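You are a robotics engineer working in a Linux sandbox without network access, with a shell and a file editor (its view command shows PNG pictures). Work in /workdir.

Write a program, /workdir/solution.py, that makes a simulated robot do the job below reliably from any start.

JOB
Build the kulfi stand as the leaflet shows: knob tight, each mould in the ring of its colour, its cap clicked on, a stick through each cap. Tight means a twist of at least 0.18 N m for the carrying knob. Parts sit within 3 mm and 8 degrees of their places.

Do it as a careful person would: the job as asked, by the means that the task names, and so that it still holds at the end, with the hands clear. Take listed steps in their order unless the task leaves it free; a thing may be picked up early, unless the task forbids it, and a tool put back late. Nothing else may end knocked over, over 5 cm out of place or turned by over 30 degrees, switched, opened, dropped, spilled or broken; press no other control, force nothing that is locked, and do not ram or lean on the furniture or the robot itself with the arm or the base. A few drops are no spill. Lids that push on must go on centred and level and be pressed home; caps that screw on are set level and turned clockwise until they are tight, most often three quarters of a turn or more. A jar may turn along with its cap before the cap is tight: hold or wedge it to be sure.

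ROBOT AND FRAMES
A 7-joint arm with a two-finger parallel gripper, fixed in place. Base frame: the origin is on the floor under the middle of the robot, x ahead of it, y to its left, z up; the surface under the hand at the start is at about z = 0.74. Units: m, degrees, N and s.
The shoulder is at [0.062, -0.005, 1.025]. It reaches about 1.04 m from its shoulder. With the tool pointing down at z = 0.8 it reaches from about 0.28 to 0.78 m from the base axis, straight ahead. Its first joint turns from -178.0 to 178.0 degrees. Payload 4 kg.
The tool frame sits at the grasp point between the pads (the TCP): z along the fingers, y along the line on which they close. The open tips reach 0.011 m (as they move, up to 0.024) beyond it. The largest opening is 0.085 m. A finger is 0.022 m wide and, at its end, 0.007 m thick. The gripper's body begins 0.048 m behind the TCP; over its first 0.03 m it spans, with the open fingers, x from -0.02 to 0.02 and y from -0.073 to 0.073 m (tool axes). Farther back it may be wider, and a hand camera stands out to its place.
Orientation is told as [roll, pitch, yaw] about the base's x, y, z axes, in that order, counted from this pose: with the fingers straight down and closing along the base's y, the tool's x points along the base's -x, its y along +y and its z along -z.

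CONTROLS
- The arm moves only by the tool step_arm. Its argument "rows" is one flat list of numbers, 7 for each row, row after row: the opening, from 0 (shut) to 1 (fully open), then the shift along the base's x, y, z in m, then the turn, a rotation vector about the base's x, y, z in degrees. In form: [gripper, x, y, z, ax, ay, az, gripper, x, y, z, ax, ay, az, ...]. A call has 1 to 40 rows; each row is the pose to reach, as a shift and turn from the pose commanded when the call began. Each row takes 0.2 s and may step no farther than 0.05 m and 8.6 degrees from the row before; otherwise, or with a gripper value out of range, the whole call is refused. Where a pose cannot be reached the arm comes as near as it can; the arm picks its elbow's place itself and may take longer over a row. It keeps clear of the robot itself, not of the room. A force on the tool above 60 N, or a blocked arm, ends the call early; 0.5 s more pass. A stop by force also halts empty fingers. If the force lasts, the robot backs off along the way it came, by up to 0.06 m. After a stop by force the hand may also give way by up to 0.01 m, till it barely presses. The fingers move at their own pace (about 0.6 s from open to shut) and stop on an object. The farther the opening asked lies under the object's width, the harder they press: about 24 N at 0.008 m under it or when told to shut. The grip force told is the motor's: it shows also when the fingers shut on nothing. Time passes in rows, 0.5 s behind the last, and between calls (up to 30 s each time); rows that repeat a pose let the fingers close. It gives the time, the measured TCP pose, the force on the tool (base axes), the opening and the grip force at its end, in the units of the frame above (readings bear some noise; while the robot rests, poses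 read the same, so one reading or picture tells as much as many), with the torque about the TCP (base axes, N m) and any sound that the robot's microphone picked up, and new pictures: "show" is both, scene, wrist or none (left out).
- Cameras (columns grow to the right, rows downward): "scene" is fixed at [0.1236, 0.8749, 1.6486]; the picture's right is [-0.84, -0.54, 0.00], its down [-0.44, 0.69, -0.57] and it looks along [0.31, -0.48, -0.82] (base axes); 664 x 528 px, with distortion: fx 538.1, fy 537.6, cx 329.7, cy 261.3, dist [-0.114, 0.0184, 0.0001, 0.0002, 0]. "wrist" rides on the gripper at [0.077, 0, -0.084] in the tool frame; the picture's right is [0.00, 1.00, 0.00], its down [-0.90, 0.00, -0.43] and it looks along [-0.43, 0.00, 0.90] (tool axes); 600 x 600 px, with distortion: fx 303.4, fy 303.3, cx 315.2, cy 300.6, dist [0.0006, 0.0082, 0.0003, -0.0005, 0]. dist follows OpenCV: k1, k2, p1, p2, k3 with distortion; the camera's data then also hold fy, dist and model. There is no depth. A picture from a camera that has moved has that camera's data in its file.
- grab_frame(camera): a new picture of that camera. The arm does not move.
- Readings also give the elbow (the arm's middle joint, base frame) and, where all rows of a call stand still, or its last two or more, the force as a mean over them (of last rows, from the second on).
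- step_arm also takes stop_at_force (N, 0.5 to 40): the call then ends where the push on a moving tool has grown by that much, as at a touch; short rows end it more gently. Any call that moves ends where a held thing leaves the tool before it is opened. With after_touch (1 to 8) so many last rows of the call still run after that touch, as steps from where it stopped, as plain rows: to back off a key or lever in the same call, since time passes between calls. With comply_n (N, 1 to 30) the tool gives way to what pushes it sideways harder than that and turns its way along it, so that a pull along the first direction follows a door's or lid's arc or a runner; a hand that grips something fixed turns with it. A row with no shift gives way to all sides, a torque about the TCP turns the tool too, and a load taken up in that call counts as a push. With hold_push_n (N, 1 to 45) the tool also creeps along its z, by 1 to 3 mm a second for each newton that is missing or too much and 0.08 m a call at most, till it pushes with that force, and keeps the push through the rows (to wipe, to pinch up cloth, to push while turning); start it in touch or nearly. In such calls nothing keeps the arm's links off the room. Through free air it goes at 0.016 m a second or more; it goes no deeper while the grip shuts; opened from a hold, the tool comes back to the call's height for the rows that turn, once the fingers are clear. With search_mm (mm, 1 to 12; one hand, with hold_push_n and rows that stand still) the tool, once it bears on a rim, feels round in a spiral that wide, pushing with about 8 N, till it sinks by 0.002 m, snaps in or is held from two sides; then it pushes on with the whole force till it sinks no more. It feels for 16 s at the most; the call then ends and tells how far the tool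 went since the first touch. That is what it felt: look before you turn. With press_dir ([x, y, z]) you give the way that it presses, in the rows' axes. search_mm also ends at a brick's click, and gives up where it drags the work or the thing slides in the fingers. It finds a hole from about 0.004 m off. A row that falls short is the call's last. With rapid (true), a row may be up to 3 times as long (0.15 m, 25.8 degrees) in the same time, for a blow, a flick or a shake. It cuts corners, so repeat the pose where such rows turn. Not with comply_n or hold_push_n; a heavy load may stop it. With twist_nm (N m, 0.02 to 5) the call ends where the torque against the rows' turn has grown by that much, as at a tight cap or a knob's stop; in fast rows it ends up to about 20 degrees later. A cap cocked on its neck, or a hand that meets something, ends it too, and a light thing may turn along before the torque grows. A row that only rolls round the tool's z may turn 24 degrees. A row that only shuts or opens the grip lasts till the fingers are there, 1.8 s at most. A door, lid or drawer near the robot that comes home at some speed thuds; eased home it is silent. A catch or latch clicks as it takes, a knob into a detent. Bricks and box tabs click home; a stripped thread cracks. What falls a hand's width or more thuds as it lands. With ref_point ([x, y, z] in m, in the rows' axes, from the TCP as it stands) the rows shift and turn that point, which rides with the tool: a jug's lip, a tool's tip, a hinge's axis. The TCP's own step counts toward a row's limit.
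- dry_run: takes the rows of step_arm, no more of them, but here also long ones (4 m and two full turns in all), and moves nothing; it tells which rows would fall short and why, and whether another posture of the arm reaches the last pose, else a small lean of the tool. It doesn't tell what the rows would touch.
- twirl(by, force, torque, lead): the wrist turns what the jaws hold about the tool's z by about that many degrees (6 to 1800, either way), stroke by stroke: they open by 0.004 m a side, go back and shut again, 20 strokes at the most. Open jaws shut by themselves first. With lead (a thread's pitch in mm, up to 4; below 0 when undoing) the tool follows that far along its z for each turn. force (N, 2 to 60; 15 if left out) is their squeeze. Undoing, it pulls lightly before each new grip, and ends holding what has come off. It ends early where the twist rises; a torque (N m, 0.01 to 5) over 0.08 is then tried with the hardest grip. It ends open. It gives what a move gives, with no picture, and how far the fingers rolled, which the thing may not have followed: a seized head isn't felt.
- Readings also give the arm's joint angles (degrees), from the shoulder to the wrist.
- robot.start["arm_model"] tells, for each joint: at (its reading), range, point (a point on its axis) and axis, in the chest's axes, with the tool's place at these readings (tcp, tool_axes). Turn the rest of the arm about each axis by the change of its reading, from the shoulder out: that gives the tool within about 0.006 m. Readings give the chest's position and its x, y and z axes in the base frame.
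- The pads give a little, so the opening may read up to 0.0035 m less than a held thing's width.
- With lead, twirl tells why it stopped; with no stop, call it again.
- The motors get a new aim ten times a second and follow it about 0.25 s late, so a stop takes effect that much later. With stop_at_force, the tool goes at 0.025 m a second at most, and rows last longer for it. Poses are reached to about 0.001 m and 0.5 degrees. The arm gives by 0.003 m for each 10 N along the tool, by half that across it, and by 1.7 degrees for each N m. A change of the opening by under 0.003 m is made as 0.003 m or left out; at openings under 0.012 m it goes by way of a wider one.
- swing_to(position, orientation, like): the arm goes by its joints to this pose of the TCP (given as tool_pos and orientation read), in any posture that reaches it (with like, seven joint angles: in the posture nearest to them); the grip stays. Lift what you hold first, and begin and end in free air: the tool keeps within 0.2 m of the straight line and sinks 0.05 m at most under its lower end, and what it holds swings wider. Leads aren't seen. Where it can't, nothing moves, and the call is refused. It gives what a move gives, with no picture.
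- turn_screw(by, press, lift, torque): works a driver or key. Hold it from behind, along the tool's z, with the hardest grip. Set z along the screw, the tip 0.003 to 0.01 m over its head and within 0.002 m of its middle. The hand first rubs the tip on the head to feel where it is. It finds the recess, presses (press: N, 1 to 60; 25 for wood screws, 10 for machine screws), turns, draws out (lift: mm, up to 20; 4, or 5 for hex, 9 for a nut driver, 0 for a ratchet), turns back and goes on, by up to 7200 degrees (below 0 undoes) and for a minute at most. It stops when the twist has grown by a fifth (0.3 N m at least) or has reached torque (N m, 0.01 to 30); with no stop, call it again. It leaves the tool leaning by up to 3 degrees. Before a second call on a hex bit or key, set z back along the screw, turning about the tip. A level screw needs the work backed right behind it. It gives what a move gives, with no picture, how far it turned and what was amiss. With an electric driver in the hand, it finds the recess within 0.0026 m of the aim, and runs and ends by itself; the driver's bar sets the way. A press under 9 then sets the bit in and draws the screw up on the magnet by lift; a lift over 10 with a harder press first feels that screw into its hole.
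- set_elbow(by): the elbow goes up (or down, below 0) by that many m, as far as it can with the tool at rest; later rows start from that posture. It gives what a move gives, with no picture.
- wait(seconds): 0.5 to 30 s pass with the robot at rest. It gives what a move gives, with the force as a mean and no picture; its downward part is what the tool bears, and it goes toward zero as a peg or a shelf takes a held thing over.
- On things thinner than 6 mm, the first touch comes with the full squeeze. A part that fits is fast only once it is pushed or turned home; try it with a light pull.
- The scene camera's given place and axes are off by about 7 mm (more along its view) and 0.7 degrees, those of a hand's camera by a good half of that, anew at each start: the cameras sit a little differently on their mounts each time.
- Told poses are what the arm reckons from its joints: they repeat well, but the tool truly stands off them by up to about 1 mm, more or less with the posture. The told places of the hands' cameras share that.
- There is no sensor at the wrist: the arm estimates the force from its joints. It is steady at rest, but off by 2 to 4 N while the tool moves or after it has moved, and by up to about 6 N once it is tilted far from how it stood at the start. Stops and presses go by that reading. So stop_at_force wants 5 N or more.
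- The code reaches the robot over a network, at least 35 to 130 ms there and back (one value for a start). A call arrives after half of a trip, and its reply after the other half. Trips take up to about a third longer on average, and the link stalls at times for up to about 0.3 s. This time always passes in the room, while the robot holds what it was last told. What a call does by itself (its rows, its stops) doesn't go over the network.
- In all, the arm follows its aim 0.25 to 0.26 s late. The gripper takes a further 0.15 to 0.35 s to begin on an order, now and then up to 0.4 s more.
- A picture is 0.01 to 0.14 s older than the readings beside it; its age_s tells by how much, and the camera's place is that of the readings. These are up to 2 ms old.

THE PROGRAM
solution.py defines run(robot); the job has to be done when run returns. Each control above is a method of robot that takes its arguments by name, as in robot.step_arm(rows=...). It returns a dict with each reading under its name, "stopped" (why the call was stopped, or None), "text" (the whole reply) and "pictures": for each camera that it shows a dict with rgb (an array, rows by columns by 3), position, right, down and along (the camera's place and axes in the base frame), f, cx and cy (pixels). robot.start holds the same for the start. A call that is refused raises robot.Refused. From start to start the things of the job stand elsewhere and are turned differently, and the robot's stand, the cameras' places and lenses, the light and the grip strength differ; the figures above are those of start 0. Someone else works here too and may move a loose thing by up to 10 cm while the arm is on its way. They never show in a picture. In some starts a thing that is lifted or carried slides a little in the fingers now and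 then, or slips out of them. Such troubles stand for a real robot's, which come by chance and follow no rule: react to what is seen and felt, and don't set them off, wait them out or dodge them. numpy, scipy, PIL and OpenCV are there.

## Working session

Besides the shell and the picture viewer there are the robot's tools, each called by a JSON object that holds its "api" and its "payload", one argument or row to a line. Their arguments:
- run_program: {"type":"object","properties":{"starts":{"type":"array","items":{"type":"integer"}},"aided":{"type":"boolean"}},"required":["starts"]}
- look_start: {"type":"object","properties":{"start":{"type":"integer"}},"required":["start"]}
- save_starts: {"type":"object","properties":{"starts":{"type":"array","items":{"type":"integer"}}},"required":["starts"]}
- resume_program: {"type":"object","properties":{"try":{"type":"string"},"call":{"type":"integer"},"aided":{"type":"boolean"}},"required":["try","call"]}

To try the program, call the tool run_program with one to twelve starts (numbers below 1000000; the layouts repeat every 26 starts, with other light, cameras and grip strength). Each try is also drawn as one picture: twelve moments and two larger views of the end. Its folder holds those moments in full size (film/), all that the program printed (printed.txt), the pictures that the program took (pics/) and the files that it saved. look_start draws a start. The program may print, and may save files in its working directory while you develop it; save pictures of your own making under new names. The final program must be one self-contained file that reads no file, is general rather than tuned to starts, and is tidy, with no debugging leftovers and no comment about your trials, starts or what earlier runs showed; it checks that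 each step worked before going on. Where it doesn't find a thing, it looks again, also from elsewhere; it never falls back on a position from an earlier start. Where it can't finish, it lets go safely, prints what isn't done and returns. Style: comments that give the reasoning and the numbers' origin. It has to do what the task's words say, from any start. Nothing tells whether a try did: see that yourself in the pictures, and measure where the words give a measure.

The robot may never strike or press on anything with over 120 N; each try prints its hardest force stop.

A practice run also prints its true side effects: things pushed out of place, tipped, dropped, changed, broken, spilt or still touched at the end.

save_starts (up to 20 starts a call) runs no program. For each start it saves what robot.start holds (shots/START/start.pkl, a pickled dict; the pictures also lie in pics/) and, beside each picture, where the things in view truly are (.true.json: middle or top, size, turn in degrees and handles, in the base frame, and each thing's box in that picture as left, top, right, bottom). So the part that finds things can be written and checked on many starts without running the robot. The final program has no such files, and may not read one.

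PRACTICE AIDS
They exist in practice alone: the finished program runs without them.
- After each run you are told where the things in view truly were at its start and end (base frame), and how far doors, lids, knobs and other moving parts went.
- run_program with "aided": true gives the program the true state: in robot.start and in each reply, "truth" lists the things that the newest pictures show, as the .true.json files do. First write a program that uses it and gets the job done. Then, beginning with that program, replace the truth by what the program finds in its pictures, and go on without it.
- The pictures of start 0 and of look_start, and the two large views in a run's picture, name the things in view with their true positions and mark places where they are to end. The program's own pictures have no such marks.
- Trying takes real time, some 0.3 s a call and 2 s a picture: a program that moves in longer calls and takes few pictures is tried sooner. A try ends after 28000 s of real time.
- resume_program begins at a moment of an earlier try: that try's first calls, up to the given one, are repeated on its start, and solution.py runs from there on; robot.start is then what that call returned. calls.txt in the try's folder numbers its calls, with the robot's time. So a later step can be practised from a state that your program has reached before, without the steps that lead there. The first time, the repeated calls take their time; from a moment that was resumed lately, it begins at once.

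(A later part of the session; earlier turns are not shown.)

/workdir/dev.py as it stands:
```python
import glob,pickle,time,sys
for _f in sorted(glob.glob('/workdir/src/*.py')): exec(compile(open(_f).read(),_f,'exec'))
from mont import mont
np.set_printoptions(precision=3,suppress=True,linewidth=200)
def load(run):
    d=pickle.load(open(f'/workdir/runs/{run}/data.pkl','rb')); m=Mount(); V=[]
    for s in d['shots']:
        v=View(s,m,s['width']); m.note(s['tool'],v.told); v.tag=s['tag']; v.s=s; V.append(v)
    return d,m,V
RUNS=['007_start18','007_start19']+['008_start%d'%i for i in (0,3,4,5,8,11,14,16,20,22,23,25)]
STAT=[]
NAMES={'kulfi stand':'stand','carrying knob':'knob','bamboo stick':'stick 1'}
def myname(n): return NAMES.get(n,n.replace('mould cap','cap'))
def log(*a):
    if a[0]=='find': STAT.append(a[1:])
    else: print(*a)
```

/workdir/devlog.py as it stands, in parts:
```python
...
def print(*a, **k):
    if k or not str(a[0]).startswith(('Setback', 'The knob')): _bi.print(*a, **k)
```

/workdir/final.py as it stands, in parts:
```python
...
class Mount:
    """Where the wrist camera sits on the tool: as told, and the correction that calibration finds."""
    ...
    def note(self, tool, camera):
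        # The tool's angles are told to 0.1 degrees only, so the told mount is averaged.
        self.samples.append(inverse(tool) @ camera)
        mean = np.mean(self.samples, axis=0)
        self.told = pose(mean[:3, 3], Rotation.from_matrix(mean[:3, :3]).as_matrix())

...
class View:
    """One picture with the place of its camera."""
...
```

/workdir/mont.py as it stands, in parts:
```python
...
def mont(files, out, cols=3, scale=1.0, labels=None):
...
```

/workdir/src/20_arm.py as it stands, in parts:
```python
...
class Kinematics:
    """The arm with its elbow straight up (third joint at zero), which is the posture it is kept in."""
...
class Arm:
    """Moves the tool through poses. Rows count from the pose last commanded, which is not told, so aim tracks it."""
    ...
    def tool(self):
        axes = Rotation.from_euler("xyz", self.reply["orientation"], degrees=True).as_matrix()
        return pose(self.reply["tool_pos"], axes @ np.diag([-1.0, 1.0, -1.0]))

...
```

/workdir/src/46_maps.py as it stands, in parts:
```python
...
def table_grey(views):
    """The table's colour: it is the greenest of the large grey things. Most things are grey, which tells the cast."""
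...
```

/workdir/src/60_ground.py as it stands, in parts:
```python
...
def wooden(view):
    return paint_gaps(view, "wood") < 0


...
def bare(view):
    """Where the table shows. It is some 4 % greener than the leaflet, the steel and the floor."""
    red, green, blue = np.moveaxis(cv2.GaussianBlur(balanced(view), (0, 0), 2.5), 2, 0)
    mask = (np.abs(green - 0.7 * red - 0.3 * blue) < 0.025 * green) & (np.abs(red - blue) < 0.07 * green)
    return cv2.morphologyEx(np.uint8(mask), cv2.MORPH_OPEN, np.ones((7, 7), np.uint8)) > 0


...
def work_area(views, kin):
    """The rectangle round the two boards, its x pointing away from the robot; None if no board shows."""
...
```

```bash
cd /workdir && export OMP_NUM_THREADS=1 OPENBLAS_NUM_THREADS=1 && cat runs/044_start157/pics/006_wrist.json; echo; cat mont.py; cat t73.py | head -30; cat > t75.py <<'E'
from dev import *
import json
from PIL import Image
def pic(f):
    j=json.load(open(f[:-4]+'.json')); j['rgb']=np.array(Image.open(f).convert('RGB')); return j
F=sorted(glob.glob('runs/044_start157/pics/*wrist.png'))
st=pickle.load(open('shots/1/start.pkl','rb')); K=Kinematics(st)
m=Mount(); P0=View(st['pictures']['wrist'],m,0.085); 
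class A: reply=st
m.note(Arm.tool.fget(A),P0.told)
V=[View(pic(f),m,0.085) for f in F[1:]]
m.grey=table_grey(V); print(m.grey,[ (g/g[1]).round(3).tolist() for g in (table_grey([v]) for v in V)])
a=work_area(V,K); print(a.frame,a.half)
ims=[]
for v in V:
    im=v.rgb.copy(); im[bare(v)]=im[bare(v)]*[0.6,1,0.6]; im[wooden(v)]=[255,0,0]; ims.append(cv2.resize(im,(300,300)))
ims+= [ims[0]*0]*(12-len(ims))
Image.fromarray(np.vstack([np.hstack(ims[i:i+4]) for i in (0,4,8)])).save('v/a.png')
E
python t75.py
```

```text
{"position": [-0.1898, -0.4326, 1.1404], "right": [-0.8657, 0.5006, 0.0015], "down": [0.5006, 0.8656, 0.0154], "along": [0.0064, 0.0141, -0.9999], "f": 303.4, "cx": 315.2, "cy": 300.6, "fy": 303.3, "dist": [0.0006, 0.0082, 0.0003, -0.0005, 0], "model": "radial", "age_s": 0.029}
import cv2, numpy as np, sys
def mont(files, out, cols=3, scale=1.0, labels=None):
    ims=[cv2.imread(f) if isinstance(f,str) else f for f in files]
    h=max(i.shape[0] for i in ims); w=max(i.shape[1] for i in ims)
    rows=(len(ims)+cols-1)//cols
    M=np.zeros((rows*h,cols*w,3),np.uint8)
    for k,i in enumerate(ims):
        r,c=divmod(k,cols); M[r*h:r*h+i.shape[0],c*w:c*w+i.shape[1]]=i
        if labels: cv2.putText(M,str(labels[k]),(c*w+5,r*h+22),0,0.7,(0,255,255),2)
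    if scale!=1: M=cv2.resize(M,None,fx=scale,fy=scale,interpolation=cv2.INTER_AREA if scale<1 else cv2.INTER_CUBIC)
    cv2.imwrite(out,M)
if __name__=='__main__':
    mont(sys.argv[4:],sys.argv[1],int(sys.argv[2]),float(sys.argv[3]),[f.split('/')[-1][:-4] for f in sys.argv[4:]])
from rv import *
import json
seen=set(); rows=[]
for r in sorted(glob.glob('runs/*_start*'),reverse=True):
    try: d=pickle.load(open(r+'/dev.pkl','rb'))
    except Exception: continue
    s=r.split('start')[1]
    if s in seen or not d['ground'] or d['views'][0]['call']>8 or d['start']['time']>1: continue
    try: v=View(json.load(open(r+'/pics/000_scene.json'))|dict(rgb=cv2.imread(r+'/pics/000_scene.png')[...,::-1]))
    except Exception: continue
    seen.add(s); a=work_area([v],Kinematics(d['start']))
    if a is None: print(r,'none'); continue
    g=gap(a.frame,d['area']['frame']); rows.append([g[0]*1000,g[1],*a.half*1000])
    if g[0]>.04 or g[1]>6: print(r,g,a.half)
print(len(rows),np.percentile(rows,[0,50,100],axis=0))
R=Run('043_start89'); V=[R.view(n) for n in range(1,11)]; R.m.grey=table_grey(V); S=R.scene(11); S.map_ground(V); G=S.ground; print(len(G.boards),len(G.clutter),G.bare.sum())
R=Run('043_start91'); S=R.scene(97); v=R.view(97); m=R.meta(97)
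P=Planner(S,R.K); held=S.by[m['held'][0]].at(m['held'][1]); room=Room(S); w=v.width
t=v.tool; print(room.of_both(t,w,held),R.K.joints(t).round(),R.K.polar(t))
goal=P.best_goal(held,5.4*MM,P.rests(held.at(t@held.pose)),REST_RISE); e=shifted(goal@inverse(held.pose),REST_RISE*Z)
print(room.of_both(e,w,held),R.K.joints(e).round(),R.K.polar(e))
for T in (t,e):
  for u in P.column(T,1.1)[::2]: print(u[2,3].round(3),room.of_both(u,w,held),R.K.margin(u).round(),R.K.joints(u).round())
[125.938 128.429 118.371] [[1.028, 1.0, 0.946], [1.022, 1.0, 0.936], [0.98, 1.0, 0.923], [0.977, 1.0, 0.921], [0.976, 1.0, 0.919], [0.979, 1.0, 0.92], [0.981, 1.0, 0.919], [0.98, 1.0, 0.921], [0.982, 1.0, 0.924], [0.983, 1.0, 0.925], [0.996, 1.0, 0.989]]
[[1.    0.    0.    0.623]
 [0.    1.    0.    0.18 ]
 [0.    0.    1.    0.74 ]
 [0.    0.    0.    1.   ]] [0.162 0.385]
```

View /workdir/v/a.png

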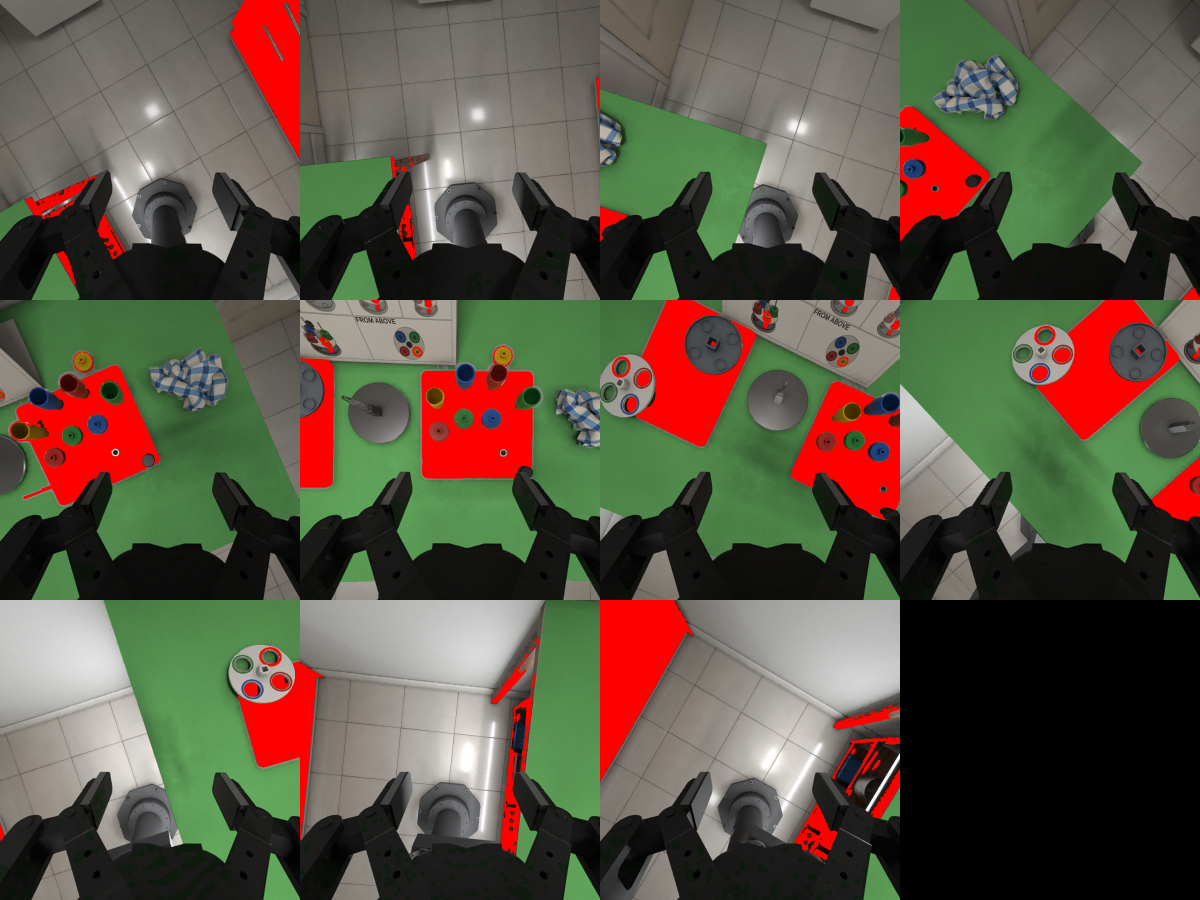

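```bash
cd /workdir && ls runs/044_start161/pics/*wrist.png | wc -l; python - <<'E'
import glob
from mont import mont
F=sorted(glob.glob('runs/044_start161/pics/*wrist.png'))
S=F[22:46]
mont(S,'v/a.png',6,0.42,[f.split('/')[-1][:3] for f in S])
E
```

```text
214
```

View /workdir/v/a.png

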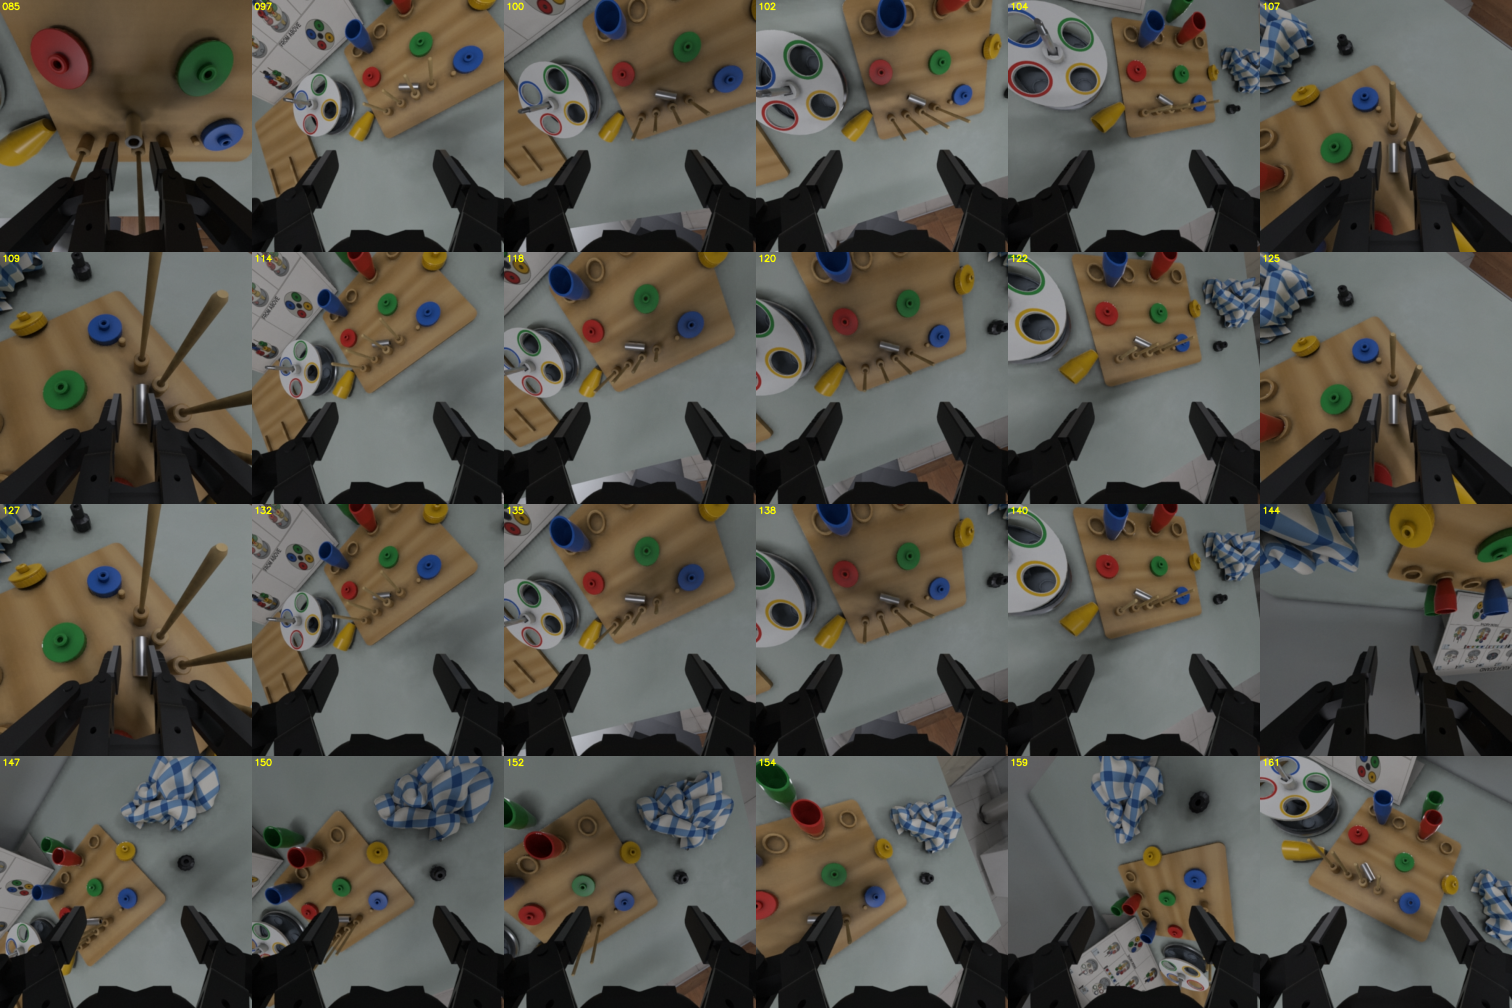

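```bash
cd /workdir && python - <<'E'
import glob,json,numpy as np
from mont import mont
F=sorted(glob.glob('runs/044_start161/pics/*wrist.png'))
S=[f for f in F[28:175] if json.load(open(f[:-4]+'.json'))['position'][2]<1.0][:24]
mont(S,'v/a.png',6,0.42,[f.split('/')[-1][:3] for f in S])
E
cat src/42_parts.py src/65_scene.py
```

```text
# The parts' sizes in mm were measured by fitting these models to close pictures from several sides.
RING_OFFSET = 36.0  # the rings' middles lie this far along both sides of the square post
RING_PLACES = [(RING_OFFSET * x, RING_OFFSET * y) for x, y in ((1, 1), (1, -1), (-1, -1), (-1, 1))]
STAND = Shape([Solid((78, 2.5), (80, 4.4), (80, 7.4), (78, 10)), Solid((8.85, 10), (8.85, 58), square=True),
               Solid((5.9, 58), (5.9, 74.2), square=True), Solid((4.9, 74.2), (4.9, 118.2)),
               Solid((4.05, 118.2), (4.05, 132))], [mark(78, 10)])
DISH = Shape([Solid((72.9, 0), (72.9, 6.4)), Solid((13.85, 4), (13.85, 18), square=True)],
             [mark(70.25, 6.4), mark(9.6, 18, square=True)])
PLATE = Shape([Solid((79.8, 0), (79.8, 5)), Solid((12.8, 5), (12.8, 18.8))],
              [mark(6.5, 18.8, square=True)] + [mark(size, 5, at=at) for at in RING_PLACES for size in (22.5, 26.85)])
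SPACER = Shape([Solid((8.85, 0), (8.85, 42.6))],
               [mark(size, *end) for size in (5.75, 8.42) for end in ((42.6, 1), (0, -1))])
KNOB = Shape([Solid((9.5, 0), (9.5, 13)), Solid((9.5, 13), (16.3, 17), (16.3, 29), (14.05, 32))],
             [mark(4.6, 0, -1), mark(14.05, 32)])
MOULD = Shape([Solid((10.85, 0), (20.3, 43.5), (20.3, 72))], [mark(17.55, 72)])
CAP = Shape([Solid((23.45, 0), (23.75, 11.2)), Solid((7.45, 11.2), (7.45, 18.8))],
            [mark(3.1, 18.5), mark(21, 0, -1), mark(21, 8.5, -1), mark(3.1, 8.5, -1)], hollow=(21, 8.5))
STICK = Shape([Solid((2, 0), (2.7, 1), (2.7, 124), (2, 125))])
HOLDER = Shape([Solid((8.7, 0), (8.7, 26.5))])  # the wooden socket that a stick waits in
COLOURS = ("blue", "green", "yellow", "red")  # the plate's rings, in the order of RING_PLACES


class Part:
    """A thing of the job. Seen from any side, each of its paints lies within paint_gap of its middle."""

    def __init__(self, name, shape, paints=("edge",), paint_gap=11 * MM):
        self.name, self.shape, self.paints, self.paint_gap = name, shape, paints, paint_gap
        self.pose = self.carrier = self.seat = self.gates = None

    def on(self, carrier, height, gates, at=(0, 0)):
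        """Its place in the carrier's frame, in mm. Gates are the heights where it has to get past an edge."""
        self.carrier, self.seat = carrier, pose(np.array([*at, height]) * MM)
        self.gates = (np.array(gates) - height) * MM
        return self

    @property
    def middle(self):
        return apply(self.pose, self.shape.middle)

    @property
    def tilt(self):
        return angle_between(self.pose[:3, 2], Z)

    @property
    def plain(self):
        """Whether it is of one colour all over."""
        return len(self.paints) == 1 and self.paints[0] != "edge"

    def at(self, frame):
        other = copy.copy(self)
        other.pose = frame
        return other


def seat_of(part):
    """Where the part belongs, given where its carrier is: plumb under the carrier's edge that it meets first."""
    seat = part.carrier.pose @ part.seat
    return turned_about(seat, apply(seat, part.gates[0] * Z), shortest_turn(seat[:3, 2], Z))


def off_seat(part):
    """How far the part's middle is from its place on its carrier."""
    return norm(part.middle - apply(part.carrier.pose @ part.seat, part.shape.middle))


def is_set_on(part):
    """Whether the part sits upright over its seat and is past its first gate."""
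    offset = part.pose[:3, 3] - seat_of(part)[:3, 3]
    return norm(offset[:2]) < 5 * MM and -5 * MM < offset[2] < part.gates[0] - 1.5 * MM and part.tilt < 8


def stands_in_holder(part):
    return part.shape is STICK and part.tilt < 10 and part.pose[2, 3] < BOARD_Z + HOLDER.height + 5 * MM


def holder_of(stick):
    return Part("holder", HOLDER).at(pose([*apply(stick.pose, 13 * MM * Z)[:2], BOARD_Z]))


def sockets_beside(holders, away):
    """Points on top of the four low rings and the peg that share a board with the holders. Wood on wood, they show
    too faintly to be searched for; their places (mm from the holders' middle) and sizes have 1.5 mm to spare."""
    places = np.array([holder.pose[:3, 3] for holder in holders])
    across = cross(np.linalg.svd(places - places.mean(0))[2][0], Z)
    loops = [loop(size * MM, 9 * MM, False, (185 * MM, (52.5 - 70 * n) * MM)) for n in range(4) for size in (12.5, 19)]
    loops += [loop(6.5 * MM, height * MM, False, (0, -97.5 * MM)) for height in (8, 16)]
    board = pose(places.mean(0), turn(Z, heading(across * (across @ away))))
    return apply(board, np.vstack([points for points, _ in loops]))


def parts_of_the_job():
    """In the leaflet's order."""
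    stand = Part("stand", STAND)
    dish = Part("drip dish", DISH, ("slate",), 13 * MM).on(stand, 10, (132, 58))
    plate = Part("holder plate", PLATE, COLOURS, 36 * MM).on(stand, 58, (132, 118.2, 74.2))
    spacer = Part("spacer tube", SPACER).on(stand, 76.8, (132, 118.2))
    knob = Part("knob", KNOB, ("black",), 1 * MM).on(stand, 119.4, (132,))
    moulds = [Part(f"{colour} mould", MOULD, (colour,), 1 * MM).on(plate, -44, (5, -36), at)
              for colour, at in zip(COLOURS, RING_PLACES)]
    caps = [Part(f"{colour} cap", CAP, (colour,), 1 * MM).on(mould, 64, (72,))
            for colour, mould in zip(COLOURS, moulds)]
    sticks = [Part(f"stick for the {cap.name}", STICK, ("edge", "wood"), 4 * MM).on(cap, -61, (19.2,)) for cap in caps]
    return [stand, dish, plate, spacer, knob, *moulds, *caps, *sticks]
# ---------------------------------------------------------------- what is known of the scene

class Scene:
    """Where the parts were last seen. A loose part's pose is None while it is held or lost."""

    def __init__(self):
        self.parts = parts_of_the_job()
        self.stand = self.parts[0]
        self.built = [self.stand]  # the parts that are in their places
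        self.lost = dict.fromkeys(self.parts)  # the parts to be looked for, each with where to look first, or None
        self.checked = set()  # those that were seen from several sides just now
        self.home = None  # where the stand stood, if the hand has had to carry it aside
        self.holders, self.first_views = [], []
        self.area = self.ground = None

    def others(self, *without):
        names = [part.name for part in without]
        return [part for part in self.parts + self.holders if part.pose is not None and part.name not in names]

    def loose(self):
        return self.others(*self.built, *self.holders)

    def top_disc(self):
        return [part for part in self.built if part.shape.keyed][-1]

    @property
    def put_aside(self):
        return np.zeros(3) if self.home is None else self.stand.pose[:3, 3] - self.home

    def move_built(self, motion, newly_in=()):
        """Moves the stand with all that is in it, as far as a thing can move that stays flat on the table."""
        moved = motion @ self.stand.pose
        motion = pose([*moved[:2, 3], TABLE_Z], turn(Z, heading(moved[:3, 0]))) @ inverse(self.stand.pose)
        for part in (*self.built, *newly_in):
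            part.pose = motion @ part.pose

    def lose(self, part):
        self.lost[part] = part.middle
        if part not in self.built:
            part.pose = None

    def locate(self, wanted, views, region, fallen=False):
        """Looks for parts in the views, the plainest first, since what is found rules out places for the rest.

        With fallen, they may also lie on the stand, and sticks and spacer on their sides.
        """
        if self.ground:  # the leaflet's drawings look like parts
            region = Region(region.frame, region.half, lambda point: self.ground.leaflet[self.ground.cell(point)])
        for part in sorted(wanted, key=lambda part: [part.shape is shape for shape in (SPACER, STICK, STAND)]):
            others = [other for other in self.others(part) if not (part.shape is STICK and other.shape is HOLDER)]
            if part is self.stand and len(self.built) > 1:
                top = self.top_disc()
                frame = find(top, views, region, self.others(*self.built), axes=[Z], highest=top.pose[2, 3] + 0.015)
                if frame is not None:
                    self.move_built(frame @ inverse(top.pose))
            else:
                axes = [Z] if part.shape in (STICK, SPACER) and not fallen else None
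                frame = find(part, views, region, others, axes=axes, before=self.first_views)
                if frame is None and fallen and part.carrier in self.built:
                    frame = find_on_carrier(part, views, others)
                    if frame is None and part.shape is not STICK:
                        frame = find(part, views, region, others, highest=TABLE_Z + 0.1)
                part.pose = None if frame is None else self.grounded(part.at(frame), views)
                if frame is not None and part is self.stand:
                    self.move_built(np.eye(4))
            if frame is None:
                self.lost.setdefault(part)
                continue
            self.lost.pop(part, None)
            self.checked.add(part)
            if stands_in_holder(part):
                self.holders = [holder_of(part)] + [holder for holder in self.holders
                                                    if norm(holder.middle - holder_of(part).middle) > 15 * MM]

    def map_ground(self, views):
        self.ground = Ground(views, self.area.grown((0.27, 0.3)), self.others())
        if len(self.holders) == 4:
            self.ground.boards = np.vstack([self.ground.boards, sockets_beside(self.holders, self.area.frame[:3, 0])])

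    def grounded(self, part, views):
        """Where a fit has come out below the table or a board, it is made again with the part resting on that."""
        points = apply(part.pose, part.shape.surface)
        sunk = ((TABLE_Z if self.ground is None else self.ground.floor[self.ground.cell(points)]) - points[:, 2]).max()
        if sunk < 1 * MM:
            return part.pose
        raised, spin = part.at(shifted(part.pose, sunk * Z)), part.shape.keyed or 45 < part.tilt < 135
        log('grounded', part.name, sunk / MM)
        return track(raised, showing(raised, views) or views, (2, 2, 0, 0, 0, 2 * spin), (4, 4, 0, 0, 0, 3 * spin),
                     self.others(part)).pose

    def update(self, views, region):
        """Checks the loose parts that the views show well, and looks for all that are lost."""
        for part in self.loose():
            near, others = showing(part, views), self.others(part)
            fit = settle(part, near, others) if len(near) > 1 else None
            if fit is not None and holds_up(fit, near, others):
                part.pose = self.grounded(fit.part, views)
                self.checked.add(part)
            elif fit is not None and fit.seen > 1.7 and region.holds(part.middle):
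                log('gone', fit, paint_share(fit.part, near, others), part.name)
                self.lose(part)
        self.locate(self.lost, views, region, fallen=True)

    def confirm(self, view):
        """Gives up the loose parts that a view should show plainly, and does not."""
        for part in self.loose():
            if part not in self.checked and norm(part.middle - view.eye) < 0.3 and showing(part, [view]):
                others = self.others(part)
                match = Match.of_part(part, view, 4, others)
                if match.share > 0.7:
                    log('confirm', part, match.support(2.5).mean(), paint_share(part, [view], others))
                    if match.support(2.5).mean() + 0.5 * paint_share(part, [view], others) < 0.55:
                        self.lose(part)

    def close_fit(self, part, views):
        """Refines a loose part's pose from close by. Height and tilt are known well from the survey's wider base."""
        others = self.others(part)
        tilt, spin = abs(wrap(part.tilt, 90)) > 0.01, part.shape.keyed or 45 < part.tilt < 135
        fit = track(part, views, (1.5, 1.5, 0.5, tilt, tilt, 2 * spin), (5, 5, 0.7, 3 * tilt, 3 * tilt, 6 * spin),
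                    others)
        log('close', fit, round(paint_share(fit.part, views, others), 2))
        least = 0.2 if part.shape is STICK else 0.4  # bamboo hardly stands out against a board
        seen, support = fit.evidence(views[-1:])  # it may have been moved since the view before
        if seen < 0.2 or support > least and paint_share(fit.part, views[-1:], others) > 0.2:
            part.pose = fit.pose
        elif part in self.checked:
            self.checked.remove(part)  # it is trusted this once
        else:
            self.lose(part)

    def follow_stand(self, views, newly_in=()):
        """Follows the stand, which any touch may shift. Its turn shows well only once the plate is on."""
        riders = [*self.built[1:], *newly_in]
        turning = any(part.shape is PLATE for part in self.built)
        fit = track(self.stand, views, (1.5, 1.5, 0.3, 0, 0, 1.5 * turning), (6, 6, 0.3, 0, 0, 10 * turning),
                    self.others(self.stand, *riders), riders=riders)
        log('stand', fit)
        seen, support = fit.evidence(views[-1:])
        if seen > 0.4 and support > 0.3:
            self.move_built(fit.motion, newly_in)
        elif seen > 0.4 and self.stand not in self.checked:
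            for part in (self.stand, *newly_in):
                self.lose(part)
            raise Setback("the stand is not where it was")

    def follow_mould(self, mould, views, newly_in=(), tipped=False):
        """A mould, with any cap on it. It has 1 mm of play in its ring, and a knock can tip it by 20 degrees."""
        riders, more = [part for part in (*self.built, *newly_in) if part.carrier is mould], 3 if tipped else 1
        fit = track(mould, views, (0.7, 0.7, 0.2, 0.7, 0.7, 0), more * np.array([1.2, 1.2, 0.5, 3, 3, 0]),
                    self.others(mould, *riders), pivot=apply(mould.pose, mould.gates[0] * Z), riders=riders)
        log('carrier', fit)
        if fit.seen > 0.2 and fit.support > 0.35 and off_seat(fit.part) < more * 3.5 * MM:
            for part in (mould, *riders):
                part.pose = fit.motion @ part.pose

    def check_placed(self, part, views):
        """Looks whether a part that was left on its seat is there, or else near it."""
        tilt, spin = 1.0 * (part.shape in (MOULD, CAP, STICK)), 1.5 * (part.shape is PLATE)
        fit = track(part, views, (0.7, 0.7, 0.3, tilt, tilt, spin), (1.2, 1.2, 4, 3, 3, spin), self.others(part))
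        log('placed', fit, round(off_seat(fit.part) / MM, 1))
        if fit.support < 0.3:
            self.lose(part)
        elif tilt or off_seat(fit.part) > 3 * MM:
            part.pose = fit.pose
        else:  # the post holds it better than it can be seen
            part.pose = part.pose @ pose(axes=turn(Z, fit.change[5]))


class Room:
    """How much room the hand, and what it holds, has among the things of the scene."""

    def __init__(self, scene, without=(), touched=None):
        nothing, ground = np.zeros((0, 3)), scene.ground
        self.things = np.vstack([ground.clutter if ground else nothing]
                                + [apply(part.pose, part.shape.surface) for part in scene.others(*without)])
        self.boards = ground.boards if ground else nothing
        self.touched = apply(touched.pose, touched.shape.surface) if touched else nothing

    def of_hand(self, tool, width):
        """The pads may all but touch the floor and the part that they grip, but a board's edge is less certain."""
        hand, back = hand_at(width), inverse(tool)
        corners = apply(tool, hand.corners)

        def distances(points):
            return hand.distances(apply(back, points[within(points, corners.reshape(-1, 3), FAR)]))

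        lowest, to_boards = corners[..., 2].min(1), distances(self.boards)
        least = np.min([to_boards, distances(self.touched), lowest - TABLE_Z], axis=0)
        if least[:2].min() < 0.2 * MM or least[2:].min() < 2 * MM:
            return -MM
        return min(distances(self.things).min(), to_boards.min() + 2 * MM if lowest.min() < BOARD_Z else FAR)

    def of_part(self, shape, frame):
        points = apply(frame, shape.surface)
        near = np.vstack([cloud[within(cloud, points, FAR)] for cloud in (self.things, self.boards)])
        return min(shape.distance(apply(inverse(frame), near)).min(initial=FAR), points[:, 2].min() - TABLE_Z)

    def of_both(self, tool, width, held):
        return np.array([self.of_hand(tool, width), self.of_part(held.shape, tool @ held.pose) if held else FAR])
```

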